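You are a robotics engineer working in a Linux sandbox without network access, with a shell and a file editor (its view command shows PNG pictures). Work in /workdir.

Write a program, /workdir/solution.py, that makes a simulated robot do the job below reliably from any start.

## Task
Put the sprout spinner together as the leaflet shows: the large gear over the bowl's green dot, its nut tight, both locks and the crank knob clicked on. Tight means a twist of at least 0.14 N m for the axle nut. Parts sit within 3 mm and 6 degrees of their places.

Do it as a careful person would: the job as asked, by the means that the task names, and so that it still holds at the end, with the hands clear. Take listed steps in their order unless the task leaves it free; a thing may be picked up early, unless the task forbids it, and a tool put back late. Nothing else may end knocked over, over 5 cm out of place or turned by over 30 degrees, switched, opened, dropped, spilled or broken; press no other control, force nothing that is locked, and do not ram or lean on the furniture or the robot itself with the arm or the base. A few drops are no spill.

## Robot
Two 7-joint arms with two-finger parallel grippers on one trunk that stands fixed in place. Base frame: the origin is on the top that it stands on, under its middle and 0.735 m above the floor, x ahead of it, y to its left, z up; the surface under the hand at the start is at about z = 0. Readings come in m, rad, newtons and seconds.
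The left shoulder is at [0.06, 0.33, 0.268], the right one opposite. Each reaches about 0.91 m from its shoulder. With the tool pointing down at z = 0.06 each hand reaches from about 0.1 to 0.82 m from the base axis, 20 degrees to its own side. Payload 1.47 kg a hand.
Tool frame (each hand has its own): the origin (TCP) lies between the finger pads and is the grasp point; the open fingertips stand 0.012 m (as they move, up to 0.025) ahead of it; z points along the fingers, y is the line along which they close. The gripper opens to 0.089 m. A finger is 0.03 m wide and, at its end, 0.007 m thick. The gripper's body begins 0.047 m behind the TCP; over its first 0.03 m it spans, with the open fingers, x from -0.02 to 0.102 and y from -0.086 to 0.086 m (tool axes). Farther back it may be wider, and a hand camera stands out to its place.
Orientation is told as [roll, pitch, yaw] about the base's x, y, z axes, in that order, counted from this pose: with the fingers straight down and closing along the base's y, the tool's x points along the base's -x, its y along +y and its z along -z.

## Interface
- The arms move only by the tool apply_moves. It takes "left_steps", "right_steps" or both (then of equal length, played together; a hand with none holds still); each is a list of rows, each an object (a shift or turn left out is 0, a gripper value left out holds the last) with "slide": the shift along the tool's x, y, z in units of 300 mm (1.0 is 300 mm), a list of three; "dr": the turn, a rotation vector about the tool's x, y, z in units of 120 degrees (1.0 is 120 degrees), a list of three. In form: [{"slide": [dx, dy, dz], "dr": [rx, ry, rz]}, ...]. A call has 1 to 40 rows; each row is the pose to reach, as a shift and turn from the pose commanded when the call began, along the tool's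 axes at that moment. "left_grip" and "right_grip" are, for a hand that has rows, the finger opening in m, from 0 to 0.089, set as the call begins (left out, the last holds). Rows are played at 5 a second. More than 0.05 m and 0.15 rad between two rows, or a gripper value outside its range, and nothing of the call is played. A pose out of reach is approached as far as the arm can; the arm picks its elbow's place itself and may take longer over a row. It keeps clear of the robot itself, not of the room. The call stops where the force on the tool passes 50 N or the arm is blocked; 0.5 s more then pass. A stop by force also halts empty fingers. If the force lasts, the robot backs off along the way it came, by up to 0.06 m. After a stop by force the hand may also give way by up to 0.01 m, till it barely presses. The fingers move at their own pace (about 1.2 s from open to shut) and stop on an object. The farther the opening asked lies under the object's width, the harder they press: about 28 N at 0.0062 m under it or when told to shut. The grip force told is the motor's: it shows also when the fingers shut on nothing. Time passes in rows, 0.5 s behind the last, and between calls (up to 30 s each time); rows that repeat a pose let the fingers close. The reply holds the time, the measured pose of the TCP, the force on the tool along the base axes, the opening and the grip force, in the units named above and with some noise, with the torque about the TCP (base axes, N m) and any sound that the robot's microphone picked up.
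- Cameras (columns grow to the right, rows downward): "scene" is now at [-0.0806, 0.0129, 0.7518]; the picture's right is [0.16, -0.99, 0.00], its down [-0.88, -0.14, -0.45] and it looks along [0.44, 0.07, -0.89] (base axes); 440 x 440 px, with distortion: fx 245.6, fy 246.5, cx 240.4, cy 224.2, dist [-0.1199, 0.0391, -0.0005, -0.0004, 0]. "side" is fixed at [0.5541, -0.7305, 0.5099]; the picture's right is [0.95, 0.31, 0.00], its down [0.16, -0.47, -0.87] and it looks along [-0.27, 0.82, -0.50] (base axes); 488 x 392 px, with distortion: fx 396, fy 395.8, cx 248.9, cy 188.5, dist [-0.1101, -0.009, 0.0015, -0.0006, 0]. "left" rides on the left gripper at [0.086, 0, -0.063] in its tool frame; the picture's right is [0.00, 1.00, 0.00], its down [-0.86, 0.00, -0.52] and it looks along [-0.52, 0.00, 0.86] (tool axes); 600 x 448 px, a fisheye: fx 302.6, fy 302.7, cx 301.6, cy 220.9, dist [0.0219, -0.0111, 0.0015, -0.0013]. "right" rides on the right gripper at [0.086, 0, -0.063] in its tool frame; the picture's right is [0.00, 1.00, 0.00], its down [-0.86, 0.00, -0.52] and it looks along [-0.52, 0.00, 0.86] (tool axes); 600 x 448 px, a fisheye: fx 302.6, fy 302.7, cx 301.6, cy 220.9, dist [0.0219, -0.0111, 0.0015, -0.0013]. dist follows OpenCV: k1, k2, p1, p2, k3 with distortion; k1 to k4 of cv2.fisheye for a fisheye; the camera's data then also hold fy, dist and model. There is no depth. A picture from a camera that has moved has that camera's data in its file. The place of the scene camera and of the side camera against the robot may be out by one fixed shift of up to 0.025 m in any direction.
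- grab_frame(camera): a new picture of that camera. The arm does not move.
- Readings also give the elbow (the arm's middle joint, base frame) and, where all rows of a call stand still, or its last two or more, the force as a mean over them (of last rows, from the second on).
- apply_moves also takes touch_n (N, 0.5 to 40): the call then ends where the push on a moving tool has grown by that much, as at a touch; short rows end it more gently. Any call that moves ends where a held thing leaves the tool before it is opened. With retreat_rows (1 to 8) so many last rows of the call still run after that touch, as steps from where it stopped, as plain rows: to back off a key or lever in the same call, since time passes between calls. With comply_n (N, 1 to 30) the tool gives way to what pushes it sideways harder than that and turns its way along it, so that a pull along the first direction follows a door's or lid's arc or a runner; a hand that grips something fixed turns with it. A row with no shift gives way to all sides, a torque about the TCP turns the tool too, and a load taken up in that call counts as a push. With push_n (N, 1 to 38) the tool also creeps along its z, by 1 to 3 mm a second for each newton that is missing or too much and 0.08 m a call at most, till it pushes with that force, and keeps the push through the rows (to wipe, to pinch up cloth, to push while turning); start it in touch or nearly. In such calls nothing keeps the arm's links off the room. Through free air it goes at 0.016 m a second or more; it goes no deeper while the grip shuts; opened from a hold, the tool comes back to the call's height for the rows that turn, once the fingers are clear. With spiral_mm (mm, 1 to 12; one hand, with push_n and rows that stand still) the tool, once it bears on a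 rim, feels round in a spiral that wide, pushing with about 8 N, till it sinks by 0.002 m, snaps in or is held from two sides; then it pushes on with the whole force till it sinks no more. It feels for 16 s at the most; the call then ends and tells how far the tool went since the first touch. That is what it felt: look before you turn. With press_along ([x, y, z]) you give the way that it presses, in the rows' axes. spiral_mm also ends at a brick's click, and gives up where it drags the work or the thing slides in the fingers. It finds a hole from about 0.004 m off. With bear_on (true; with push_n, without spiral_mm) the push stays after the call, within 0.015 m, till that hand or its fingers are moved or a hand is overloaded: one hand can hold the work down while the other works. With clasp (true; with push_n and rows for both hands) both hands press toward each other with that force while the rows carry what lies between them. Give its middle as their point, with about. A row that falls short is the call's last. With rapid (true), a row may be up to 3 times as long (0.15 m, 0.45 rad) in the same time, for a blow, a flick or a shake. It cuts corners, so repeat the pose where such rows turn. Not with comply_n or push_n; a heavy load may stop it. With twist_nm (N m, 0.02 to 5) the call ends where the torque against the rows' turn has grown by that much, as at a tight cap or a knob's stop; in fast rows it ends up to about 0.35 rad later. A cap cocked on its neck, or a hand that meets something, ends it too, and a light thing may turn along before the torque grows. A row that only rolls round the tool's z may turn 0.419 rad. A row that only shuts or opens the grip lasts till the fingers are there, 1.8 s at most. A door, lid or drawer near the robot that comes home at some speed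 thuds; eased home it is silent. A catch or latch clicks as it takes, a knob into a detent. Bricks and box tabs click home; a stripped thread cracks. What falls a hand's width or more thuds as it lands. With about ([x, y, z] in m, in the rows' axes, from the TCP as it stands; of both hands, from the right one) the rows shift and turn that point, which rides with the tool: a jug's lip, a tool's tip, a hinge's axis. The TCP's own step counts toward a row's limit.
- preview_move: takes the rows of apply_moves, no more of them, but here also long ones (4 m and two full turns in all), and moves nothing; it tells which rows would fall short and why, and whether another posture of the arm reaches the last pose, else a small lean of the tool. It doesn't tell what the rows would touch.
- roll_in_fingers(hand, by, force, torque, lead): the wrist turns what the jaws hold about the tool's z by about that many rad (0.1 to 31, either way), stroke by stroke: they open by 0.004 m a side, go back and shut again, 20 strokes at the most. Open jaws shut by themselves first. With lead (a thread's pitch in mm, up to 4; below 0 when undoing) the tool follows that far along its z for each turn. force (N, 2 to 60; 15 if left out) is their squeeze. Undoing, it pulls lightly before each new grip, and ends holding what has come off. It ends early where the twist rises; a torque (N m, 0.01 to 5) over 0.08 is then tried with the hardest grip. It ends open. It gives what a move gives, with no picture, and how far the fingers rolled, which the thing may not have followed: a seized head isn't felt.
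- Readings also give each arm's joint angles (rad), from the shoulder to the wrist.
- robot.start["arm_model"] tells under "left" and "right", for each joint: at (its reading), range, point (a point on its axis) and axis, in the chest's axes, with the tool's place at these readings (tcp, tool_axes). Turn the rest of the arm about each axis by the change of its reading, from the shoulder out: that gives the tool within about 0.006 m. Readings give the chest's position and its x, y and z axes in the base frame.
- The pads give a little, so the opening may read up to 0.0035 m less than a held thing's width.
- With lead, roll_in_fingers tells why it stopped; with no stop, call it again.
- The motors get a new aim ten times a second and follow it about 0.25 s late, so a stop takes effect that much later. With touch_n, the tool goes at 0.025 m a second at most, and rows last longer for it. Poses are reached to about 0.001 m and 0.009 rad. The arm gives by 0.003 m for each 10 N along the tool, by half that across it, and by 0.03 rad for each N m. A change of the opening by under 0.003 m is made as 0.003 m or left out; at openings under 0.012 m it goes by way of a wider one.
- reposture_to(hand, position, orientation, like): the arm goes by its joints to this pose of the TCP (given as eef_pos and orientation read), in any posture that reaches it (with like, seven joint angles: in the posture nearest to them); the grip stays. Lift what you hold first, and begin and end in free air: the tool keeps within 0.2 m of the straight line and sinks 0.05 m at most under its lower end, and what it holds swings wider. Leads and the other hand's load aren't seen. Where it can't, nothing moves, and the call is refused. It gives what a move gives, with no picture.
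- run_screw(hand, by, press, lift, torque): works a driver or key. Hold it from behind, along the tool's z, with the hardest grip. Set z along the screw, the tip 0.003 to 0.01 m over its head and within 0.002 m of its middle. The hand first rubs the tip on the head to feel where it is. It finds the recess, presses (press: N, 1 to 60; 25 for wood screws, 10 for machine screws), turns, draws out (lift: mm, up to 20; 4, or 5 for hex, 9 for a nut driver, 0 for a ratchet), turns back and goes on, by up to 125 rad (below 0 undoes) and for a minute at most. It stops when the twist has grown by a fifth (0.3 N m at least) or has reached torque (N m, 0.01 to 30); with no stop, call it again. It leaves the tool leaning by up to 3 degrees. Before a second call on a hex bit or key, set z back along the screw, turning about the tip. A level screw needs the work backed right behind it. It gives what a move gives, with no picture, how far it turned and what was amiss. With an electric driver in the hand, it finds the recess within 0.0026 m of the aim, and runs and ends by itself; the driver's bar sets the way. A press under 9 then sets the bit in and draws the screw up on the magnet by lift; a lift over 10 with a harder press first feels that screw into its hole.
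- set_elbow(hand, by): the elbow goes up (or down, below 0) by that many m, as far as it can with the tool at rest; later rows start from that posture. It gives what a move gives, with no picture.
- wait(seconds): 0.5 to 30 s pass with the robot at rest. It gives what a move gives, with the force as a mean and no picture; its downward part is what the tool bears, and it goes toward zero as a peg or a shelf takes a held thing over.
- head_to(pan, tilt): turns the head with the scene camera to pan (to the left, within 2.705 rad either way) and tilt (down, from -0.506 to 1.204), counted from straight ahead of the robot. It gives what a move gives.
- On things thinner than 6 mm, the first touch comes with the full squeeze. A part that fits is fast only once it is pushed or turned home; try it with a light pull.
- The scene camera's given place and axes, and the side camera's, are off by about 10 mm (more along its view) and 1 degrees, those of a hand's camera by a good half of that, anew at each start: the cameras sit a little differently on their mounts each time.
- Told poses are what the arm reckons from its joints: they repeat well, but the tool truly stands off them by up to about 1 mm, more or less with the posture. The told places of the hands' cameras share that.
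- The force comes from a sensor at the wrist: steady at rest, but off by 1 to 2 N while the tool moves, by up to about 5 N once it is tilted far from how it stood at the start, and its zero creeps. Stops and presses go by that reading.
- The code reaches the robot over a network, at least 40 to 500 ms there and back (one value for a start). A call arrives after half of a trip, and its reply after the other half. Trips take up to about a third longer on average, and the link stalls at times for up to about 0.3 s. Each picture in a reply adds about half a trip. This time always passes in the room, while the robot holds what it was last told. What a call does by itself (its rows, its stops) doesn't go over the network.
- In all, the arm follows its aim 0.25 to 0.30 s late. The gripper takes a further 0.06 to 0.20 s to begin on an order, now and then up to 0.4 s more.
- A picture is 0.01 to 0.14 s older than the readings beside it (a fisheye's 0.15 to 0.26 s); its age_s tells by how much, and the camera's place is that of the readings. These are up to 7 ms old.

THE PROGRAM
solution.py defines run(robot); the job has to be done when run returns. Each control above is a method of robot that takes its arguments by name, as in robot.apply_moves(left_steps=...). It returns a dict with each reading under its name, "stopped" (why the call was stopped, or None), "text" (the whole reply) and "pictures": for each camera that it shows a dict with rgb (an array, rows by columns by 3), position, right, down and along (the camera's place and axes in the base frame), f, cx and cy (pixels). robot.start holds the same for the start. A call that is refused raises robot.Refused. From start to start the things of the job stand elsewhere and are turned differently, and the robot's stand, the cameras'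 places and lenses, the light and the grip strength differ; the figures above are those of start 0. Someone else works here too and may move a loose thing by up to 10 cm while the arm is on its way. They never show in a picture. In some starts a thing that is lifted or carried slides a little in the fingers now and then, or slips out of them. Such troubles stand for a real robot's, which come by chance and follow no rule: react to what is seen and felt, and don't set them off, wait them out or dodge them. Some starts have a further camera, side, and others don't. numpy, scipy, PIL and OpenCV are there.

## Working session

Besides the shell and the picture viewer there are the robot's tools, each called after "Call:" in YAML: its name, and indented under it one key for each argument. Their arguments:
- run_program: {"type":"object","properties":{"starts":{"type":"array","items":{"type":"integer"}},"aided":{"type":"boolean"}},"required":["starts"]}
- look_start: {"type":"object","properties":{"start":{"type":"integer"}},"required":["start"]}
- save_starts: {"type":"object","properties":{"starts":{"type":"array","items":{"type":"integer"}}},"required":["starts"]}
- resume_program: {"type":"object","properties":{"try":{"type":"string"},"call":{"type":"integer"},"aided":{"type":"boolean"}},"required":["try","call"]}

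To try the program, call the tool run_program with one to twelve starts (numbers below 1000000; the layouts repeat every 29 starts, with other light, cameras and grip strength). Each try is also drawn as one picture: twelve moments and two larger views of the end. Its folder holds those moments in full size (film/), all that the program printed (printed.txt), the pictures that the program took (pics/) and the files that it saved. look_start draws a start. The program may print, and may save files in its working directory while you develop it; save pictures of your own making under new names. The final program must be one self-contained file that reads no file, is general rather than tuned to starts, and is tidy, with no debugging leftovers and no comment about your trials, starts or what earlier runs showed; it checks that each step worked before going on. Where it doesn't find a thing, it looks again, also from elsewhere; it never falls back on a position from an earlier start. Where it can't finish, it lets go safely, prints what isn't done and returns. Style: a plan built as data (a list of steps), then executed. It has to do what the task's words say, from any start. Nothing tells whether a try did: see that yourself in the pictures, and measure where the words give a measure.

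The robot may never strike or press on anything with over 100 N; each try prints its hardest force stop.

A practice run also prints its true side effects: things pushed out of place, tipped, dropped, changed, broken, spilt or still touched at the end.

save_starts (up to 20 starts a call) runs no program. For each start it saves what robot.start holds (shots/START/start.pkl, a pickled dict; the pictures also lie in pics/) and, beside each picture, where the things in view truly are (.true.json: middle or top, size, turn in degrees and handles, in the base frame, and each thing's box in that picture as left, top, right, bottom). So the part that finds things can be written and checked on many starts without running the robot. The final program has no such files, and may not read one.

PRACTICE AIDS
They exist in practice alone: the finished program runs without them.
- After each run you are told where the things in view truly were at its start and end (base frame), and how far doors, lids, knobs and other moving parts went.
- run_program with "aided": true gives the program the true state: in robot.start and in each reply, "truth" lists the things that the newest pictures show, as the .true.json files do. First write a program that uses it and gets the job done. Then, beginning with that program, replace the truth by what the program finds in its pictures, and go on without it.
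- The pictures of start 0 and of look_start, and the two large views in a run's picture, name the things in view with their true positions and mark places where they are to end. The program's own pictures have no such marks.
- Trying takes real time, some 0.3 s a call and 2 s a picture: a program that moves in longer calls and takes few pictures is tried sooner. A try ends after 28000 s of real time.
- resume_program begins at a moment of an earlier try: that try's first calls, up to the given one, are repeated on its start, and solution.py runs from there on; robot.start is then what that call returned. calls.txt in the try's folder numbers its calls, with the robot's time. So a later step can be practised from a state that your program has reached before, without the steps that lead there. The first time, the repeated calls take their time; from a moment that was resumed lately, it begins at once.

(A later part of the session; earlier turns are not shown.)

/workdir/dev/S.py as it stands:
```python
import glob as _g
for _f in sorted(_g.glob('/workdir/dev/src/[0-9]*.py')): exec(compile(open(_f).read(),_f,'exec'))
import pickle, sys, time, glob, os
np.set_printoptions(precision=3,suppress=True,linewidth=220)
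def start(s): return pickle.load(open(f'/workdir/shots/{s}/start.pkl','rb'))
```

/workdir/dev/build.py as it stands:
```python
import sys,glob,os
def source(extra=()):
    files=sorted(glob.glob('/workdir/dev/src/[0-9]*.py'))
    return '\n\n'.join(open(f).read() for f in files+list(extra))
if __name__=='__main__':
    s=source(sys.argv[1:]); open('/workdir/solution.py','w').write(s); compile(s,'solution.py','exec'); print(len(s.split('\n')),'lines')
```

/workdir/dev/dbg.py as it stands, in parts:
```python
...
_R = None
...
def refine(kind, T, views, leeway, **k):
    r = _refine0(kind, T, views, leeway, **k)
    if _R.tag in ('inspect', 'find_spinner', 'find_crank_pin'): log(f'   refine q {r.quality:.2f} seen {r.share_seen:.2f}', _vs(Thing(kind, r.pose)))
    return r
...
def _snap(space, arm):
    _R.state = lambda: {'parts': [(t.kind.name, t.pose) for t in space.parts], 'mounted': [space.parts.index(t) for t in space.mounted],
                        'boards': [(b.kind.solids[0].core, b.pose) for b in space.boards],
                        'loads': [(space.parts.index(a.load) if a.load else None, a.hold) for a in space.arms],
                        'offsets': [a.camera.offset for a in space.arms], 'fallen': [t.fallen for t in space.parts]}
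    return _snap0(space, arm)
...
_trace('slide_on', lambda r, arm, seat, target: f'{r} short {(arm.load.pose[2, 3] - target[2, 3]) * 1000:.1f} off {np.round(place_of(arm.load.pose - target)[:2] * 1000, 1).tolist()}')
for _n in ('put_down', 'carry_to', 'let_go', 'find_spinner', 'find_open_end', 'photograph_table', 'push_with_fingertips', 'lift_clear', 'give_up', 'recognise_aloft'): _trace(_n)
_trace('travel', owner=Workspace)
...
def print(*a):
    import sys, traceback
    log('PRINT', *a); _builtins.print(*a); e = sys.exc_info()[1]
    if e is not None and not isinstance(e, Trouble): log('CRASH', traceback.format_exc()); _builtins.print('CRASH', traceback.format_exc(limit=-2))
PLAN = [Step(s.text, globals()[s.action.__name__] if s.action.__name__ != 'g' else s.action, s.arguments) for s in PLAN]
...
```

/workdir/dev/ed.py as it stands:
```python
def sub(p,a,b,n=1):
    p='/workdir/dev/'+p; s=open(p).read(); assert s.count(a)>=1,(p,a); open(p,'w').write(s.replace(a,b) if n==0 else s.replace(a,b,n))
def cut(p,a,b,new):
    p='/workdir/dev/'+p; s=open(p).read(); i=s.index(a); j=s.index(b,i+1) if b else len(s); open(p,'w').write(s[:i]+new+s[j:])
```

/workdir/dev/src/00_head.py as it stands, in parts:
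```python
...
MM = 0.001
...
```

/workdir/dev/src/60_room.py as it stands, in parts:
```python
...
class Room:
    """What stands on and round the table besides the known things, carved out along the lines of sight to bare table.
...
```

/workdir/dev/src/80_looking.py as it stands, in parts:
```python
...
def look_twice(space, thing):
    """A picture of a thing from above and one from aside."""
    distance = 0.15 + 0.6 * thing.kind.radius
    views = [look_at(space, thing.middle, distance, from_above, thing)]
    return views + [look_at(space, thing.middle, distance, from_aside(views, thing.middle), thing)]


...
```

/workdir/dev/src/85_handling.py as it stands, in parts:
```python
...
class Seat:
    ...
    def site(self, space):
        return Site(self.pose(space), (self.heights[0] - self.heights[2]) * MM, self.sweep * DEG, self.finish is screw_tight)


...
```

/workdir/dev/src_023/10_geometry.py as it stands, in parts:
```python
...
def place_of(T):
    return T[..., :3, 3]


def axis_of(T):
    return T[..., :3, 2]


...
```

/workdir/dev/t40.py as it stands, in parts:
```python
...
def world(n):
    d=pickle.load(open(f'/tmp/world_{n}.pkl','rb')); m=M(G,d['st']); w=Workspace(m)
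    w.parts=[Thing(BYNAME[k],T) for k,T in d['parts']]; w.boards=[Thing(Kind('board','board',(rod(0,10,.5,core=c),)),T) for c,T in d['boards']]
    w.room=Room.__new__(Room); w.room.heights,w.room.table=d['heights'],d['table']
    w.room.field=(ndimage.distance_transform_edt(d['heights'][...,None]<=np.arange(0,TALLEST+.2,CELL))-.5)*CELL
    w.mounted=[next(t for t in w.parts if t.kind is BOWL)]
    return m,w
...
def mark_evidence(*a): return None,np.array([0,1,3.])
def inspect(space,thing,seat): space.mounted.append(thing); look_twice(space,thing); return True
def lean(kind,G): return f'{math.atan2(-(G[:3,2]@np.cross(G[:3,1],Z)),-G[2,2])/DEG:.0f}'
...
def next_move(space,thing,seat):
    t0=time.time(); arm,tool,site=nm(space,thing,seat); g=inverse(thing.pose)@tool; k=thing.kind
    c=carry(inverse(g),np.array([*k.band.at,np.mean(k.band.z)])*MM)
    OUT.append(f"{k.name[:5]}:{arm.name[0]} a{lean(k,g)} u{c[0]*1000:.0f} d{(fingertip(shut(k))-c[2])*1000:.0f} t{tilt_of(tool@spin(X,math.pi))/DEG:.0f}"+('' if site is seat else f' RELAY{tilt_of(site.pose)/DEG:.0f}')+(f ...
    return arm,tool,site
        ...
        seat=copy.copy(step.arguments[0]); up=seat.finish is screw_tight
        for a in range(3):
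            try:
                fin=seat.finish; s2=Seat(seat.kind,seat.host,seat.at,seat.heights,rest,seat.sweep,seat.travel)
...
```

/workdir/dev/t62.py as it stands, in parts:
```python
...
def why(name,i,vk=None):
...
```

```bash
cd /workdir/dev; python - <<'EOF'
from ed import *
sub('t40.py',"def inspect(space,thing,seat): space.mounted.append(thing); look_twice(space,thing); return True","def inspect(space,thing,seat): look_twice(space,thing); return True")
sub('t40.py',"w.room=Room.__new__(Room);","w.room=Room.__new__(Room); w.room.rough=False;")
sub('t40.py',"        for a in range(3):\n","        for w.failures in range(5):\n")
sub('E.py',"    w.room.field=","    w.failures=0; w.room.rough=False; w.room.field=")
sub('dbg.py',"'fallen': [t.fallen for t in space.parts]}","'fallen': [t.fallen for t in space.parts]}")
sub('dbg.py',"'photograph_table', ","'photograph_table', 'screw_tight', ")
sub('dbg.py',"'photograph_table', 'screw_tight', ","'photograph_table', ")
sub('dbg.py',"if _R.tag in ('inspect', 'find_spinner', 'find_crank_pin'): log","if _R.tag in ('inspect', 'find_spinner', 'find_crank_pin') and (_R.tag != 'inspect' or leeway[2] < MM): log")
EOF
cat > t77.py <<'EOF'
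from t62 import *
w,th,im=why('023_5',11)
for w.failures in range(0,5):
    t0=time.time()
    try: arm,tool,site=next_move(w,th,PLAN[11].arguments[0].site(w)); print(w.failures,arm.name,axis_of(tool).round(2),place_of(site.pose).round(3),time.time()-t0)
    except Trouble as e: print(w.failures,e,time.time()-t0)
EOF
python t77.py; python t40.py 0 1 2 3 4 5 6 7 > /tmp/a.txt 2>&1 & python t40.py 9 11 12 16 17 22 23; wait; cat /tmp/a.txt
```

```text
023_5 knob [ 0.327 -0.325  0.01 ] 90 here [0 4] there [13 32] of 157 room at thing [0.188 0.188 0.188 0.188] spots [[0.42, -0.43, 0.01], [0.24, 0.02, 0.01]]
0 right [-0.23  0.14 -0.96] [ 0.283 -0.192  0.1  ] 0.14644074440002441
1 right [-0.23  0.14 -0.96] [ 0.283 -0.192  0.1  ] 0.14464259147644043
2 right [-0.23  0.14 -0.96] [ 0.283 -0.192  0.1  ] 0.1528487205505371
3 right [-0.23  0.14 -0.96] [ 0.283 -0.192  0.1  ] 0.1524055004119873
4 right [-0.23  0.14 -0.96] [ 0.283 -0.192  0.1  ] 0.14947199821472168
9 sim 384 cpu 28 baske:r a8 u-1 d4 t6 | drive:l a-8 u0 d12 t7 | lid:r a0 u-0 d11 t0 | lock:r a-15 u0 d2 t15 | lock:l a30 u-11 d2 t33 | small:l a-15 u-7 d4 t15 | large:l a45 u-13 d1 t33 | nut:r a-30 u-0 d7 t30 RELAY0 [6s] | nut:l a-0 u0 d12 t0 | knob:r a60 u9 d4 t30 setbacks 0
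11 sim 378 cpu 17 baske:l a15 u-4 d3 t15 | drive:l a8 u-0 d12 t1 | lid:r a0 u-0 d11 t0 | lock:l a-30 u11 d2 t34 | lock:r a-30 u10 d4 t30 | small:l a15 u5 d4 t9 | large:r a38 u-13 d1 t29 | nut:r a-15 u-8 d10 t15 RELAY0 [4s] | nut:l a-0 u-0 d12 t0 | knob:r a60 u9 d4 t30 setbacks 0
12 sim 365 cpu 17 baske:l a15 u-4 d3 t15 | drive:l a-7 u0 d12 t7 | lid:l a-0 u-0 d11 t0 | lock:l a0 u0 d6 t0 | lock:l a-90 u11 d4 t5 RELAY90 [4s] | lock:l a-45 u-8 d1 t45 | small:l a-30 u7 d2 t29 | large:l a-15 u12 d1 t15 | nut:l a-0 u0 d12 t0 | knob:l a-75 u-3 d3 t15 setbacks 0
16 sim 424 cpu 21 baske:l a-30 u11 d5 t30 | drive:l a-15 u-0 d11 t15 | lid:r a0 u0 d11 t0 | lock:r a-75 u8 d1 t15 | lock:r a-30 u10 d4 t30 | small:r a-15 u-5 d5 t15 | large:r a-30 u13 d2 t23 | nut:r a-135 u-11 d3 t45 RELAY115 [6s] | nut:r a60 u-1 d2 t30 RELAY0 | nut:r a0 u-0 d11 t0 | knob:r a-30 u-11 d6 t60 setbacks 0
17 sim 410 cpu 19 baske:l a8 u-1 d4 t7 | drive:l a-7 u0 d12 t9 | lid:r a-0 u0 d11 t0 | lock:r a-30 u11 d2 t30 | lock:l a0 u0 d6 t0 | small:l a15 u7 d4 t15 | large:r a0 u-0 d1 t0 | nut:r a-30 u-0 d7 t30 RELAY0 [4s] | nut:l a-0 u0 d12 t0 | knob:r a-105 u3 d3 t15 RELAY90 | knob:r a-45 u-9 d3 t45 setbacks 0
22 sim 446 cpu 24 baske:r a15 u-4 d3 t14 | drive:l a0 u-0 d12 t0 | lid:r a-0 u-0 d11 t0 | lock:r a-15 u-0 d2 t15 | lock:l a-120 u6 d1 t20 RELAY90 [7s] | lock:r a90 u-9 d6 t0 | small:l a15 u5 d4 t15 | large:r a0 u0 d1 t0 | nut:r a-30 u-8 d2 t30 RELAY0 [4s] | nut:l a-0 u0 d12 t0 | knob:r a-60 u-8 d1 t32 setbacks 0
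23 sim 331 cpu 14 baske:r a-30 u11 d5 t22 | drive:r a-0 u-0 d12 t0 | lid:r a-0 u-0 d11 t0 | lock:r a0 u-0 d6 t0 | lock:r a90 u-11 d5 t0 | small:l a15 u7 d5 t15 | large:r a-45 u13 d1 t33 | nut:r a-0 u0 d12 t1 | knob:r a-90 u-0 d4 t10 setbacks 0
/workdir/dev/src/70_motion.py:42: UserWarning: Gimbal lock detected. Setting third angle to zero since it is not possible to uniquely determine all angles.
  reply = getattr(self.robot, control)(**arguments)
0 sim 380 cpu 25 baske:l a7 u-1 d5 t8 | drive:l a-0 u0 d12 t0 | lid:l a-0 u0 d11 t0 | lock:r a-30 u10 d5 t30 | lock:l a-30 u11 d2 t30 | small:r a15 u3 d4 t15 | large:l a0 u-0 d1 t0 | nut:r a0 u-0 d12 t0 | knob:r a-120 u9 d4 t30 RELAY90 [5s] | knob:r a-30 u-11 d6 t60 setbacks 0
1 sim 360 cpu 16 baske:l a7 u-1 d4 t8 | drive:l a-0 u0 d12 t0 | lid:r a0 u-0 d11 t5 | lock:r a-15 u-0 d2 t15 | lock:r a-0 u0 d6 t0 | small:l a15 u3 d4 t15 | large:r a-23 u13 d1 t22 | nut:r a-30 u0 d7 t30 RELAY0 [5s] | nut:r a-0 u0 d12 t0 | knob:r a60 u9 d4 t30 setbacks 0
2 sim 469 cpu 29 baske:l a-30 u11 d5 t30 | drive:l a0 u-0 d11 t0 | lid:r a-0 u-0 d11 t0 | lock:l a-30 u10 d4 t30 | lock:r a-30 u11 d2 t30 | small:r a-15 u-3 d4 t16 | large:l a30 u-13 d1 t21 | nut:r a-135 u-11 d3 t45 RELAY115 [7s] | nut:r a60 u1 d3 t30 RELAY0 [5s] | nut:r a-0 u0 d12 t0 | knob:l a-105 u3 d4 t15 RELAY90 | knob:l a-75 u-3 d3 t15 setbacks 0
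3 sim 383 cpu 16 baske:r a8 u-1 d5 t7 | drive:l a-7 u0 d12 t3 | lid:r a0 u-0 d11 t0 | lock:r a-15 u-8 d0 t15 | lock:r a-15 u7 d2 t15 | small:r a-15 u-7 d4 t15 | large:r a37 u-13 d1 t27 | nut:r a-30 u-0 d7 t30 RELAY0 [4s] | nut:l a0 u-0 d12 t0 | knob:r a-45 u-9 d3 t45 setbacks 0
4 sim 386 cpu 16 baske:l a7 u-1 d4 t7 | drive:l a-38 u0 d10 t33 | lid:r a0 u-0 d11 t0 | lock:r a0 u-0 d6 t0 | lock:r a0 u-0 d6 t0 | small:l a15 u5 d4 t15 | large:r a30 u-13 d2 t22 | nut:r a-15 u-0 d10 t15 RELAY0 [4s] | nut:l a0 u-0 d12 t0 | knob:r a60 u9 d4 t30 setbacks 0
5 sim 363 cpu 12 baske:l a7 u-1 d5 t7 | drive:r a-38 u-0 d10 t37 | lid:r a-0 u-0 d11 t0 | lock:r a-30 u11 d2 t30 | lock:r a0 u-0 d6 t0 | small:l a15 u5 d5 t15 | large:r a-38 u13 d1 t29 | nut:r a-0 u0 d12 t0 | knob:r a75 u7 d3 t18 setbacks 0
6 sim 487 cpu 24 baske:r a15 u-4 d3 t15 | drive:l a-0 u-0 d12 t0 | lid:r a-0 u0 d11 t0 | lock:r a-90 u0 d4 t5 RELAY90 [4s] | lock:r a90 u-11 d5 t0 | lock:l a-15 u-0 d2 t15 | small:l a-15 u-7 d4 t15 | large:r a-22 u12 d1 t22 | nut:r a-30 u-7 d5 t30 RELAY0 [3s] | nut:r a-0 u0 d12 t0 | knob:r a135 u-10 d1 t36 RELAY90 | knob:l a-45 u-9 d3 t45 setbacks 0
7 sim 345 cpu 10 baske:r a22 u-10 d5 t15 | drive:l a0 u-0 d12 t1 | lid:r a0 u-0 d11 t0 | lock:r a-30 u10 d5 t30 | lock:l a90 u-8 d4 t6 | small:l a-15 u-7 d4 t15 | large:r a15 u-12 d1 t10 | nut:l a-0 u-0 d11 t2 | knob:r a60 u9 d4 t30 setbacks 0/workdir/dev/src/70_motion.py:42: UserWarning: Gimbal lock detected. Setting third angle to zero since it is not possible to uniquely determine all angles.
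  reply = getattr(self.robot, control)(**arguments)
```

```bash
cd /workdir; python dev/build.py dev/rec.py dev/dbg.py; wc -l solution.py dev/src/*.py; ls runs | tail -5
```

```text
2443 lines
  2442 solution.py
    39 dev/src/00_head.py
   170 dev/src/10_geometry.py
   118 dev/src/20_kinematics.py
   150 dev/src/30_parts.py
   138 dev/src/40_views.py
   176 dev/src/50_fitting.py
   175 dev/src/55_finding.py
    68 dev/src/60_room.py
   342 dev/src/70_motion.py
   173 dev/src/75_grips.py
   274 dev/src/80_looking.py
   390 dev/src/85_handling.py
    54 dev/src/90_plan.py
  4709 total
023_start23
023_start27
023_start5
023_start6
023_start9
```

```bash
cd /workdir; cat dev/src/00_head.py dev/src/90_plan.py
```

```text
"""Puts the sprout spinner together with two arms.

PLAN, at the end of this file, lists the leaflet's steps. For each step the robot finds the part in its hand
cameras, plans a grip that suits both the part's resting place and its seat (setting it down in between where
none does), fits the part by feel and then checks it. Lengths are in metres unless a table says millimetres.
"""
import contextlib
import copy
import functools
import itertools
import math
import re
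from dataclasses import dataclass, field

import cv2
import numpy as np
from scipy import ndimage
from scipy.linalg import block_diag
from scipy.spatial.transform import Rotation

MM = 0.001
DEG = math.pi / 180
X, Y, Z = np.eye(3)


class Trouble(Exception):
    """An action did not have the effect it should have."""


class Blocked(Trouble):
    """An arm does not get to a pose."""


class Lost(Trouble):
    """A part is not where it was thought to be, and has to be searched for."""

    def __init__(self, thing, why):
        super().__init__(f'the {thing.kind.name} is lost: {why}')
        thing.tries = 0
# ---------------------------------------------------------------- the plan

ATTEMPTS = 10


@dataclass(frozen=True)
class Step:
    text: str
    action: object
    arguments: tuple = ()


def fitting(text, *seat, **more):
    return Step(text, mount, (Seat(*seat, **more),))


PLAN = [
    Step('look over the table', first_look),
    Step('calibrate the hand cameras', calibrate_cameras),
    Step('find the bowl and its green dot', find_green_dot),
    fitting('basket onto the centre pin', BASKET, BOWL, (0, 0), (120, 24, 10), rest),
    fitting('drive disc onto the basket', DISC, BOWL, (0, 0), (120, 71, 64), rest),
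    fitting('lid on, its axle over the green dot', LID, BOWL, (0, 0), (130, 110, 85.6), rest),
    fitting('click the first lock on', LOCK, LID, EARS[0], (125, 103, 92), click, travel=1.5),
    fitting('click the second lock on', LOCK, LID, EARS[1], (125, 103, 92), click, travel=1.5),
    fitting('small gear onto the shaft', SMALL_GEAR, LID, (0, 0), (132, 110, 90), rest, sweep=35),
    fitting('large gear onto the axle', LARGE_GEAR, LID, AXLE, (135, 115, 90), rest, sweep=8),
    fitting('screw the nut tight', NUT, LID, AXLE, (135, 115, 111), screw_tight, sweep=45, travel=6.5),
    fitting('click the knob onto the crank pin', KNOB, LARGE_GEAR, CRANK, (155, 111, 99.5), click, travel=1.5),
    Step('take the hands clear', withdraw),
]


def carry_out(space, step):
    """Tries a step, clearing up after each failure and searching for what is lost. Tells whether it was done."""
    for space.failures in range(ATTEMPTS):
        try:
            recover(space)
            search_table(space)
            step.action(space, *step.arguments)
            return True
        except Exception as trouble:
            print(f'{step.text}: {trouble}')
    return False


def run(robot):
    space = Workspace(robot)
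    for index, step in enumerate(PLAN):
        if not carry_out(space, step):
            give_up(space)
            print('Not done:', '; '.join(step.text for step in PLAN[index:]))
            return
    print('The spinner is put together.')
```

Call:
run_program:
  starts: [2,5,6,9,16,18,22,23,27,8,13,14]
  aided: true

```text
start 2: the program ran to its end; ended at 996 s after 432 calls; force stops 0; side effects: none; picture: runs/024_start2/film.png
truly, at the start (base frame, m): spinner bowl middle [0.312, 0.094, 0.052], turned -83.0 degrees; spinner basket middle [0.237, 0.348, 0.04], turned -101.0 degrees; drive disc middle [0.427, 0.496, 0.033], turned -34.0 degrees; spinner lid middle [0.376, -0.166, 0.024], turned -72.0 degrees; small gear middle [0.464, 0.192, 0.01], turned 134.0 degrees; large gear middle [0.163, -0.153, 0.016], turned -76.0 degrees; lid lock middle [0.167, 0.2, 0.01], turned -51.0 degrees; lid lock middle [0.172, -0.255, 0.01], turned -120.0 degrees; axle nut middle [0.385, -0.403, 0.013], turned 62.0 degrees; black crank knob middle [0.46, -0.011, 0.01], turned -151.0 degrees; sprout spinner leaflet middle [0.618, 0.118, 0.133], turned -87.0 degrees; spinner parts board middle [0.312, 0.395, 0.005], turned -101.0 degrees; spinner parts board middle [0.34, -0.22, 0.005], turned -90.0 degrees
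truly, at the end (base frame, m): spinner bowl middle [0.312, 0.085, 0.052], turned -87.0 degrees; spinner basket middle [0.312, 0.085, 0.04], turned -134.0 degrees; drive disc middle [0.312, 0.085, 0.087], turned -89.0 degrees; spinner lid middle [0.312, 0.085, 0.1], turned -87.0 degrees; small gear middle [0.312, 0.085, 0.1], turned 151.0 degrees; large gear middle [0.264, 0.082, 0.101], turned -148.0 degrees; lid lock middle [0.317, -0.007, 0.101], turned 21.0 degrees; lid lock middle [0.307, 0.177, 0.101], turned -143.0 degrees; axle nut middle [0.264, 0.083, 0.118], turned -71.0 degrees; black crank knob middle [0.242, 0.068, 0.12], turned -114.0 degrees; spinner parts board middle [0.34, -0.22, 0.005], turned -90.0 degrees; napkin middle [0.281, -0.494, 0.022], its own corners [[0.389, -0.496, 0.006], [0.291, -0.458, 0.001], [0.171, -0.468, 0.001], [0.261, -0.552, 0.001]], 16% lying open
The spinner is put together.

start 5: the program ran to its end; ended at 1075 s after 527 calls; force stops 0; side effects: none; picture: runs/024_start5/film.png
truly, at the start (base frame, m): spinner bowl middle [0.341, -0.171, 0.052], turned -86.0 degrees; spinner basket middle [0.451, 0.204, 0.04], turned -58.0 degrees; drive disc middle [0.201, 0.233, 0.033], turned -108.0 degrees; spinner lid middle [0.4, -0.5, 0.024], turned -90.0 degrees; small gear middle [0.441, 0.022, 0.02], turned -107.0 degrees; large gear middle [0.162, -0.433, 0.016], turned 152.0 degrees; lid lock middle [0.156, -0.006, 0.01], turned 154.0 degrees; lid lock middle [0.249, -0.699, 0.01], turned -16.0 degrees; axle nut middle [0.442, -0.321, 0.013], turned 69.0 degrees; black crank knob middle [0.318, -0.35, 0.01], turned 167.0 degrees; spinner parts board middle [0.338, 0.116, 0.005], turned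 -92.0 degrees; sprout spinner leaflet middle [0.617, -0.186, 0.133], turned -91.0 degrees; spinner parts board middle [0.34, -0.52, 0.005], turned -90.0 degrees
truly, at the end (base frame, m): spinner bowl middle [0.243, -0.229, 0.052], turned -102.0 degrees; spinner basket middle [0.243, -0.229, 0.04], turned 161.0 degrees; drive disc middle [0.243, -0.229, 0.087], turned -110.0 degrees; spinner lid middle [0.244, -0.229, 0.1], turned -102.0 degrees; small gear middle [0.244, -0.229, 0.1], turned 130.0 degrees; large gear middle [0.305, 0.04, 0.016], turned 10.0 degrees; lid lock middle [0.225, -0.319, 0.101], turned 131.0 degrees; lid lock middle [0.262, -0.139, 0.101], turned 113.0 degrees; axle nut middle [0.442, -0.321, 0.013], turned 69.0 degrees; black crank knob middle [0.29, -0.295, 0.01], turned -65.0 degrees; spinner parts board middle [0.338, 0.116, 0.005], turned -92.0 degrees; sprout spinner leaflet middle [0.617, -0.186, 0.133], turned -91.0 degrees
calibrate the hand cameras: the bowl is lost: the left camera does not show it where it was
large gear onto the axle: no arm gets to where it is needed
large gear onto the axle: the large gear slipped out of the fingers
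large gear onto the axle: no grip on the large gear leads to its seat
large gear onto the axle: no grip on the large gear leads to its seat
large gear onto the axle: no grip on the large gear leads to its seat
large gear onto the axle: no grip on the large gear leads to its seat
large gear onto the axle: the large gear does not go onto its seat
large gear onto the axle: the large gear does not go onto its seat
large gear onto the axle: no grip on the large gear leads to its seat
large gear onto the axle: the large gear is lost: it is not where it was seen
Not done: large gear onto the axle; screw the nut tight; click the knob onto the crank pin; take the hands clear

start 6: the program ran to its end; ended at 1420 s after 636 calls; force stops 0; side effects: sp knob on the floor; picture: runs/024_start6/film.png
truly, at the start (base frame, m): spinner bowl middle [0.34, -0.023, 0.052], turned -123.0 degrees; spinner basket middle [0.188, 0.22, 0.04], turned 176.0 degrees; drive disc middle [0.453, 0.335, 0.033], turned 92.0 degrees; spinner lid middle [0.438, -0.354, 0.024], turned 168.0 degrees; small gear middle [0.225, 0.458, 0.01], turned 98.0 degrees; large gear middle [0.24, -0.23, 0.021], turned -93.0 degrees; lid lock middle [0.179, 0.122, 0.01], turned -176.0 degrees; lid lock middle [0.155, -0.21, 0.009], turned -93.0 degrees; axle nut middle [0.321, -0.508, 0.013], turned 27.0 degrees; black crank knob middle [0.151, -0.388, 0.013], turned 136.0 degrees; spinner parts board middle [0.33, 0.294, 0.005], turned -89.0 degrees; sprout spinner leaflet middle [0.624, -0.007, 0.133], turned -91.0 degrees; spinner parts board middle [0.32, -0.32, 0.005], turned -93.0 degrees
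truly, at the end (base frame, m): spinner bowl middle [0.34, -0.023, 0.052], turned -123.0 degrees; spinner basket middle [0.34, -0.023, 0.04], turned 178.0 degrees; drive disc middle [0.34, -0.023, 0.087], turned 9.0 degrees; spinner lid middle [0.34, -0.022, 0.1], turned -122.0 degrees; small gear middle [0.34, -0.022, 0.1], turned -111.0 degrees; large gear middle [0.3, 0.003, 0.101], turned -9.0 degrees; lid lock middle [0.39, 0.055, 0.101], turned -153.0 degrees; lid lock middle [0.291, -0.1, 0.101], turned -62.0 degrees; axle nut middle [0.3, 0.003, 0.118], turned -61.0 degrees; black crank knob middle [0.108, 0.324, -0.725], turned 51.0 degrees; sprout spinner leaflet middle [0.624, -0.007, 0.133], turned -91.0 degrees; spinner parts board middle [0.32, -0.32, 0.005], turned -93.0 degrees; spinner parts board middle [0.33, 0.294, 0.005], turned -89.0 degrees; napkin middle [0.279, -0.6, 0.018], its own corners [[0.388, -0.593, 0.006], [0.29, -0.559, 0.001], [0.163, -0.576, 0.001], [0.261, -0.653, 0.001]], 18% lying open
click the first lock on: the right arm has no free way
click the knob onto the crank pin: the fingers did not shut on the knob as they should
click the knob onto the crank pin: the fingers did not shut on the knob as they should
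click the knob onto the crank pin: the fingers did not shut on the knob as they should
click the knob onto the crank pin: the fingers did not shut on the knob as they should
click the knob onto the crank pin: the knob slipped out of the fingers
click the knob onto the crank pin: the knob is lost: it is not where it was seen
click the knob onto the crank pin: the knob is lost: it is not where it was seen
click the knob onto the crank pin: the knob is lost: it is not where it was seen
click the knob onto the crank pin: the knob is lost: it is not where it was seen
click the knob onto the crank pin: the knob is lost: it is not where it was seen
Not done: click the knob onto the crank pin; take the hands clear

start 9: the program ran to its end; ended at 1013 s after 426 calls; force stops 0; side effects: none; picture: runs/024_start9/film.png
truly, at the start (base frame, m): spinner bowl middle [0.293, -0.228, 0.052], turned -94.0 degrees; spinner basket middle [0.297, 0.004, 0.04], turned -55.0 degrees; drive disc middle [0.457, 0.2, 0.033], turned -167.0 degrees; spinner lid middle [0.4, -0.5, 0.024], turned -90.0 degrees; small gear middle [0.157, 0.028, 0.01], turned -23.0 degrees; large gear middle [0.177, -0.398, 0.018], turned -162.0 degrees; lid lock middle [0.222, 0.252, 0.01], turned -117.0 degrees; lid lock middle [0.32, -0.644, 0.02], turned -70.0 degrees; axle nut middle [0.162, -0.496, 0.013], turned -17.0 degrees; black crank knob middle [0.227, -0.632, 0.019], turned 109.0 degrees; sprout spinner leaflet middle [0.623, -0.218, 0.133], turned -90.0 degrees; spinner parts board middle [0.34, 0.1, 0.005], turned -90.0 degrees; spinner parts board middle [0.34, -0.52, 0.005], turned -90.0 degrees
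truly, at the end (base frame, m): spinner bowl middle [0.294, -0.228, 0.052], turned -94.0 degrees; spinner basket middle [0.293, -0.228, 0.04], turned -94.0 degrees; drive disc middle [0.294, -0.228, 0.087], turned 89.0 degrees; spinner lid middle [0.294, -0.228, 0.1], turned -94.0 degrees; small gear middle [0.294, -0.228, 0.1], turned 150.0 degrees; large gear middle [0.246, -0.225, 0.101], turned -27.0 degrees; lid lock middle [0.3, -0.136, 0.101], turned -89.0 degrees; lid lock middle [0.287, -0.32, 0.101], turned -42.0 degrees; axle nut middle [0.246, -0.225, 0.118], turned 177.0 degrees; black crank knob middle [0.269, -0.237, 0.12], turned -32.0 degrees; spinner parts board middle [0.34, 0.1, 0.005], turned -90.0 degrees; sprout spinner leaflet middle [0.623, -0.218, 0.133], turned -90.0 degrees; spinner parts board middle [0.34, -0.52, 0.005], turned -90.0 degrees
The spinner is put together.

start 16: the program ran to its end; ended at 1016 s after 411 calls; force stops 0; side effects: none; picture: runs/024_start16/film.png
truly, at the start (base frame, m): spinner bowl middle [0.331, 0.006, 0.052], turned -93.0 degrees; spinner basket middle [0.19, 0.235, 0.04], turned -85.0 degrees; drive disc middle [0.26, 0.407, 0.033], turned -6.0 degrees; spinner lid middle [0.363, -0.279, 0.024], turned -85.0 degrees; small gear middle [0.187, 0.079, 0.01], turned -174.0 degrees; large gear middle [0.129, -0.205, 0.018], turned 86.0 degrees; lid lock middle [0.403, 0.171, 0.009], turned -5.0 degrees; lid lock middle [0.194, -0.354, 0.02], turned 129.0 degrees; axle nut middle [0.365, -0.489, 0.013], turned 109.0 degrees; black crank knob middle [0.228, -0.433, 0.02], turned -56.0 degrees; sprout spinner leaflet middle [0.601, -0.047, 0.133], turned -93.0 degrees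; spinner parts board middle [0.305, -0.305, 0.005], turned -85.0 degrees; spinner parts board middle [0.334, 0.332, 0.005], turned -93.0 degrees
truly, at the end (base frame, m): spinner bowl middle [0.332, 0.006, 0.052], turned -94.0 degrees; spinner basket middle [0.332, 0.006, 0.04], turned -112.0 degrees; drive disc middle [0.332, 0.006, 0.087], turned -36.0 degrees; spinner lid middle [0.332, 0.006, 0.1], turned -94.0 degrees; small gear middle [0.332, 0.006, 0.1], turned -36.0 degrees; large gear middle [0.285, 0.009, 0.101], turned -178.0 degrees; lid lock middle [0.326, -0.086, 0.101], turned -129.0 degrees; lid lock middle [0.338, 0.098, 0.101], turned -159.0 degrees; axle nut middle [0.284, 0.009, 0.118], turned 59.0 degrees; black crank knob middle [0.259, 0.008, 0.12], turned -154.0 degrees; spinner parts board middle [0.305, -0.305, 0.005], turned -85.0 degrees; spinner parts board middle [0.334, 0.332, 0.005], turned -93.0 degrees; sprout spinner leaflet middle [0.601, -0.047, 0.133], turned -93.0 degrees
The spinner is put together.

start 18: the program ran to its end; ended at 904 s after 405 calls; force stops 0; side effects: none; picture: runs/024_start18/film.png
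truly, at the start (base frame, m): spinner bowl middle [0.314, -0.088, 0.052], turned -86.0 degrees; spinner basket middle [0.186, 0.137, 0.04], turned -60.0 degrees; drive disc middle [0.372, 0.294, 0.033], turned 167.0 degrees; spinner lid middle [0.419, -0.467, 0.024], turned -28.0 degrees; small gear middle [0.425, 0.158, 0.02], turned -144.0 degrees; large gear middle [0.202, -0.304, 0.021], turned 112.0 degrees; lid lock middle [0.136, 0.248, 0.01], turned 75.0 degrees; lid lock middle [0.432, -0.222, 0.01], turned -55.0 degrees; axle nut middle [0.233, -0.507, 0.023], turned 25.0 degrees; black crank knob middle [0.208, -0.58, 0.01], turned 156.0 degrees; sprout spinner leaflet middle [0.628, -0.106, 0.133], turned -88.0 degrees; spinner parts board middle [0.306, 0.217, 0.005], turned -81.0 degrees; spinner parts board middle [0.34, -0.42, 0.005], turned -90.0 degrees
truly, at the end (base frame, m): spinner bowl middle [0.313, -0.094, 0.052], turned -85.0 degrees; spinner basket middle [0.313, -0.094, 0.04], turned -68.0 degrees; drive disc middle [0.313, -0.094, 0.087], turned 68.0 degrees; spinner lid middle [0.313, -0.095, 0.1], turned -85.0 degrees; small gear middle [0.313, -0.095, 0.1], turned 8.0 degrees; large gear middle [0.265, -0.1, 0.101], turned -65.0 degrees; lid lock middle [0.304, -0.003, 0.101], turned 23.0 degrees; lid lock middle [0.321, -0.186, 0.101], turned -83.0 degrees; axle nut middle [0.265, -0.099, 0.118], turned -160.0 degrees; black crank knob middle [0.276, -0.123, 0.12], turned -60.0 degrees; spinner parts board middle [0.306, 0.217, 0.005], turned -81.0 degrees
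click the knob onto the crank pin: no arm gets to where it is needed
click the knob onto the crank pin: no arm gets to where it is needed
The spinner is put together.

start 22: the program ran to its end; ended at 938 s after 426 calls; force stops 0; side effects: none; picture: runs/024_start22/film.png
truly, at the start (base frame, m): spinner bowl middle [0.317, -0.214, 0.052], turned -86.0 degrees; spinner basket middle [0.169, 0.002, 0.04], turned -8.0 degrees; drive disc middle [0.438, 0.206, 0.033], turned -118.0 degrees; spinner lid middle [0.487, -0.548, 0.024], turned 171.0 degrees; small gear middle [0.351, 0.041, 0.02], turned 25.0 degrees; large gear middle [0.256, -0.574, 0.021], turned -47.0 degrees; lid lock middle [0.279, 0.26, 0.012], turned 171.0 degrees; lid lock middle [0.345, -0.352, 0.01], turned -168.0 degrees; axle nut middle [0.171, -0.503, 0.013], turned 67.0 degrees; black crank knob middle [0.221, -0.678, 0.02], turned -167.0 degrees; spinner parts board middle [0.311, 0.097, 0.005], turned -96.0 degrees; sprout spinner leaflet middle [0.621, -0.208, 0.133], turned -88.0 degrees; spinner parts board middle [0.339, -0.541, 0.005], turned -87.0 degrees
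truly, at the end (base frame, m): spinner bowl middle [0.318, -0.212, 0.052], turned -91.0 degrees; spinner basket middle [0.319, -0.212, 0.04], turned 16.0 degrees; drive disc middle [0.318, -0.212, 0.087], turned 175.0 degrees; spinner lid middle [0.319, -0.211, 0.1], turned -91.0 degrees; small gear middle [0.318, -0.212, 0.1], turned -67.0 degrees; large gear middle [0.27, -0.21, 0.101], turned 94.0 degrees; lid lock middle [0.321, -0.12, 0.101], turned -48.0 degrees; lid lock middle [0.316, -0.304, 0.101], turned -149.0 degrees; axle nut middle [0.27, -0.21, 0.118], turned -104.0 degrees; black crank knob middle [0.268, -0.184, 0.12], turned 81.0 degrees; sprout spinner leaflet middle [0.621, -0.208, 0.133], turned -88.0 degrees; spinner parts board middle [0.311, 0.097, 0.005], turned -96.0 degrees
The spinner is put together.

start 23: the program ran to its end; ended at 1282 s after 582 calls; force stops 0; side effects: none; picture: runs/024_start23/film.png
truly, at the start (base frame, m): spinner bowl middle [0.318, -0.195, 0.052], turned -89.0 degrees; spinner basket middle [0.148, 0.175, 0.039], turned -48.0 degrees; drive disc middle [0.357, 0.208, 0.033], turned 117.0 degrees; spinner lid middle [0.396, -0.535, 0.024], turned -96.0 degrees; small gear middle [0.352, 0.039, 0.02], turned 24.0 degrees; large gear middle [0.168, -0.393, 0.019], turned -84.0 degrees; lid lock middle [0.43, -0.104, 0.01], turned -123.0 degrees; lid lock middle [0.155, -0.607, 0.009], turned -6.0 degrees; axle nut middle [0.451, -0.27, 0.013], turned -98.0 degrees; black crank knob middle [0.197, -0.503, 0.019], turned 11.0 degrees; spinner parts board middle [0.305, 0.075, 0.005], turned -92.0 degrees; napkin middle [0.282, -0.794, 0.022], its own corners [[0.389, -0.796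, 0.006], [0.292, -0.758, 0.001], [0.171, -0.768, 0.001], [0.261, -0.852, 0.001]], 16% lying open; sprout spinner leaflet middle [0.608, -0.205, 0.133], turned -88.0 degrees; spinner parts board middle [0.315, -0.483, 0.005], turned -98.0 degrees
truly, at the end (base frame, m): spinner bowl middle [0.24, -0.199, 0.052], turned -89.0 degrees; spinner basket middle [0.24, -0.199, 0.04], turned 179.0 degrees; drive disc middle [0.24, -0.199, 0.087], turned 122.0 degrees; spinner lid middle [0.241, -0.199, 0.1], turned -89.0 degrees; small gear middle [0.24, -0.199, 0.1], turned -125.0 degrees; large gear middle [0.192, -0.199, 0.101], turned 28.0 degrees; lid lock middle [0.242, -0.291, 0.101], turned -176.0 degrees; lid lock middle [0.239, -0.107, 0.101], turned -43.0 degrees; axle nut middle [0.193, -0.2, 0.118], turned -121.0 degrees; black crank knob middle [0.215, -0.187, 0.12], turned 24.0 degrees; sprout spinner leaflet middle [0.608, -0.205, 0.133], turned -88.0 degrees; spinner parts board middle [0.305, 0.075, 0.005], turned -92.0 degrees
calibrate the hand cameras: the bowl is lost: the left camera does not show it where it was
basket onto the centre pin: the basket does not go onto its seat
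click the second lock on: no arm gets to where it is needed
large gear onto the axle: the large gear slipped out of the fingers
The spinner is put together.

start 27: the program ran to its end; ended at 946 s after 435 calls; force stops 0; side effects: none; picture: runs/024_start27/film.png
truly, at the start (base frame, m): spinner bowl middle [0.341, -0.083, 0.052], turned -86.0 degrees; spinner basket middle [0.16, 0.145, 0.038], turned 30.0 degrees; drive disc middle [0.463, 0.276, 0.033], turned -160.0 degrees; spinner lid middle [0.378, -0.404, 0.024], turned -76.0 degrees; small gear middle [0.384, 0.063, 0.015], turned -108.0 degrees; large gear middle [0.187, -0.366, 0.02], turned 145.0 degrees; lid lock middle [0.353, 0.252, 0.02], turned -65.0 degrees; lid lock middle [0.393, -0.246, 0.01], turned 158.0 degrees; axle nut middle [0.207, -0.468, 0.023], turned -109.0 degrees; black crank knob middle [0.171, -0.271, 0.01], turned -139.0 degrees; sprout spinner leaflet middle [0.617, -0.136, 0.133], turned -92.0 degrees; spinner parts board middle [0.322, 0.205, 0.005], turned -84.0 degrees; spinner parts board middle [0.34, -0.42, 0.005], turned -90.0 degrees
truly, at the end (base frame, m): spinner bowl middle [0.341, -0.087, 0.052], turned -85.0 degrees; spinner basket middle [0.341, -0.087, 0.04], turned 58.0 degrees; drive disc middle [0.341, -0.087, 0.087], turned 169.0 degrees; spinner lid middle [0.341, -0.087, 0.1], turned -85.0 degrees; small gear middle [0.341, -0.087, 0.1], turned 49.0 degrees; large gear middle [0.293, -0.092, 0.101], turned -30.0 degrees; lid lock middle [0.333, 0.005, 0.101], turned -98.0 degrees; lid lock middle [0.348, -0.179, 0.101], turned 137.0 degrees; axle nut middle [0.293, -0.091, 0.118], turned 12.0 degrees; black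 crank knob middle [0.315, -0.105, 0.12], turned -48.0 degrees; spinner parts board middle [0.322, 0.205, 0.005], turned -84.0 degrees
The spinner is put together.

start 8: the program ran to its end; ended at 886 s after 387 calls; force stops 0; side effects: none; picture: runs/024_start8/film.png
truly, at the start (base frame, m): spinner bowl middle [0.323, -0.214, 0.052], turned -74.0 degrees; spinner basket middle [0.264, 0.006, 0.04], turned 165.0 degrees; drive disc middle [0.387, 0.193, 0.033], turned -166.0 degrees; spinner lid middle [0.438, -0.591, 0.024], turned -35.0 degrees; small gear middle [0.271, 0.185, 0.02], turned 125.0 degrees; large gear middle [0.112, -0.468, 0.016], turned -78.0 degrees; lid lock middle [0.238, 0.264, 0.01], turned 135.0 degrees; lid lock middle [0.337, -0.43, 0.02], turned 89.0 degrees; axle nut middle [0.169, -0.534, 0.023], turned 155.0 degrees; black crank knob middle [0.286, -0.455, 0.019], turned -96.0 degrees; sprout spinner leaflet middle [0.614, -0.22, 0.133], turned -91.0 degrees; spinner parts board middle [0.323, 0.081, 0.005], turned -90.0 degrees; spinner parts board middle [0.311, -0.559, 0.005], turned -82.0 degrees
truly, at the end (base frame, m): spinner bowl middle [0.323, -0.214, 0.052], turned -74.0 degrees; spinner basket middle [0.323, -0.214, 0.04], turned 31.0 degrees; drive disc middle [0.323, -0.214, 0.087], turned 169.0 degrees; spinner lid middle [0.323, -0.214, 0.1], turned -74.0 degrees; small gear middle [0.324, -0.214, 0.1], turned -10.0 degrees; large gear middle [0.278, -0.228, 0.101], turned -20.0 degrees; lid lock middle [0.298, -0.126, 0.101], turned 108.0 degrees; lid lock middle [0.349, -0.303, 0.101], turned 96.0 degrees; axle nut middle [0.277, -0.228, 0.118], turned -54.0 degrees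; black crank knob middle [0.302, -0.236, 0.12], turned -54.0 degrees; spinner parts board middle [0.323, 0.081, 0.005], turned -90.0 degrees
large gear onto the axle: no arm gets to where it is needed
The spinner is put together.

start 13: the program ran to its end; ended at 940 s after 454 calls; force stops 0; side effects: none; picture: runs/024_start13/film.png
truly, at the start (base frame, m): spinner bowl middle [0.328, -0.111, 0.052], turned -91.0 degrees; spinner basket middle [0.147, 0.143, 0.036], turned -63.0 degrees; drive disc middle [0.477, 0.218, 0.033], turned 53.0 degrees; spinner lid middle [0.369, -0.341, 0.024], turned 175.0 degrees; small gear middle [0.31, 0.033, 0.01], turned -17.0 degrees; large gear middle [0.326, -0.581, 0.016], turned 166.0 degrees; lid lock middle [0.216, 0.316, 0.02], turned 45.0 degrees; lid lock middle [0.17, -0.238, 0.01], turned 83.0 degrees; axle nut middle [0.221, -0.278, 0.023], turned 126.0 degrees; black crank knob middle [0.439, -0.46, 0.019], turned 61.0 degrees; spinner parts board middle [0.335, 0.183, 0.005], turned -93.0 degrees; sprout spinner leaflet middle [0.62, -0.126, 0.133], turned -87.0 degrees
truly, at the end (base frame, m): spinner bowl middle [0.317, -0.105, 0.052], turned -79.0 degrees; spinner basket middle [0.317, -0.105, 0.04], turned -20.0 degrees; drive disc middle [0.317, -0.105, 0.087], turned 27.0 degrees; spinner lid middle [0.317, -0.106, 0.1], turned -79.0 degrees; small gear middle [0.317, -0.105, 0.1], turned -100.0 degrees; large gear middle [0.269, -0.115, 0.101], turned -109.0 degrees; lid lock middle [0.3, -0.015, 0.101], turned 23.0 degrees; lid lock middle [0.334, -0.196, 0.101], turned 35.0 degrees; axle nut middle [0.269, -0.115, 0.118], turned 173.0 degrees; black crank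 knob middle [0.261, -0.14, 0.12], turned -84.0 degrees
basket onto the centre pin: the basket slipped out of the fingers
The spinner is put together.

start 14: the program ran to its end; ended at 949 s after 384 calls; force stops 0; side effects: none; picture: runs/024_start14/film.png
truly, at the start (base frame, m): spinner bowl middle [0.283, -0.2, 0.052], turned -97.0 degrees; spinner basket middle [0.25, 0.038, 0.04], turned -98.0 degrees; drive disc middle [0.462, 0.156, 0.033], turned -88.0 degrees; spinner lid middle [0.415, -0.606, 0.024], turned 110.0 degrees; small gear middle [0.414, -0.051, 0.02], turned 140.0 degrees; large gear middle [0.132, -0.575, 0.016], turned 72.0 degrees; lid lock middle [0.299, 0.209, 0.02], turned -177.0 degrees; lid lock middle [0.208, -0.391, 0.02], turned 178.0 degrees; axle nut middle [0.376, -0.349, 0.013], turned -144.0 degrees; black crank knob middle [0.133, -0.5, 0.01], turned 85.0 degrees; spinner parts board middle [0.322, 0.089, 0.005], turned -98.0 degrees; sprout spinner leaflet middle [0.61, -0.231, 0.133], turned -90.0 degrees; spinner parts board middle [0.312, -0.517, 0.005], turned -90.0 degrees
truly, at the end (base frame, m): spinner bowl middle [0.277, -0.202, 0.052], turned -98.0 degrees; spinner basket middle [0.277, -0.202, 0.04], turned 99.0 degrees; drive disc middle [0.277, -0.202, 0.087], turned -143.0 degrees; spinner lid middle [0.277, -0.202, 0.1], turned -98.0 degrees; small gear middle [0.277, -0.202, 0.1], turned 33.0 degrees; large gear middle [0.229, -0.195, 0.101], turned 114.0 degrees; lid lock middle [0.29, -0.111, 0.101], turned 170.0 degrees; lid lock middle [0.265, -0.293, 0.101], turned 173.0 degrees; axle nut middle [0.229, -0.195, 0.118], turned -67.0 degrees; black crank knob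 middle [0.218, -0.171, 0.12], turned -163.0 degrees; sprout spinner leaflet middle [0.61, -0.231, 0.133], turned -90.0 degrees; spinner parts board middle [0.322, 0.089, 0.005], turned -98.0 degrees
click the knob onto the crank pin: the knob slipped out of the fingers
The spinner is put together.
```

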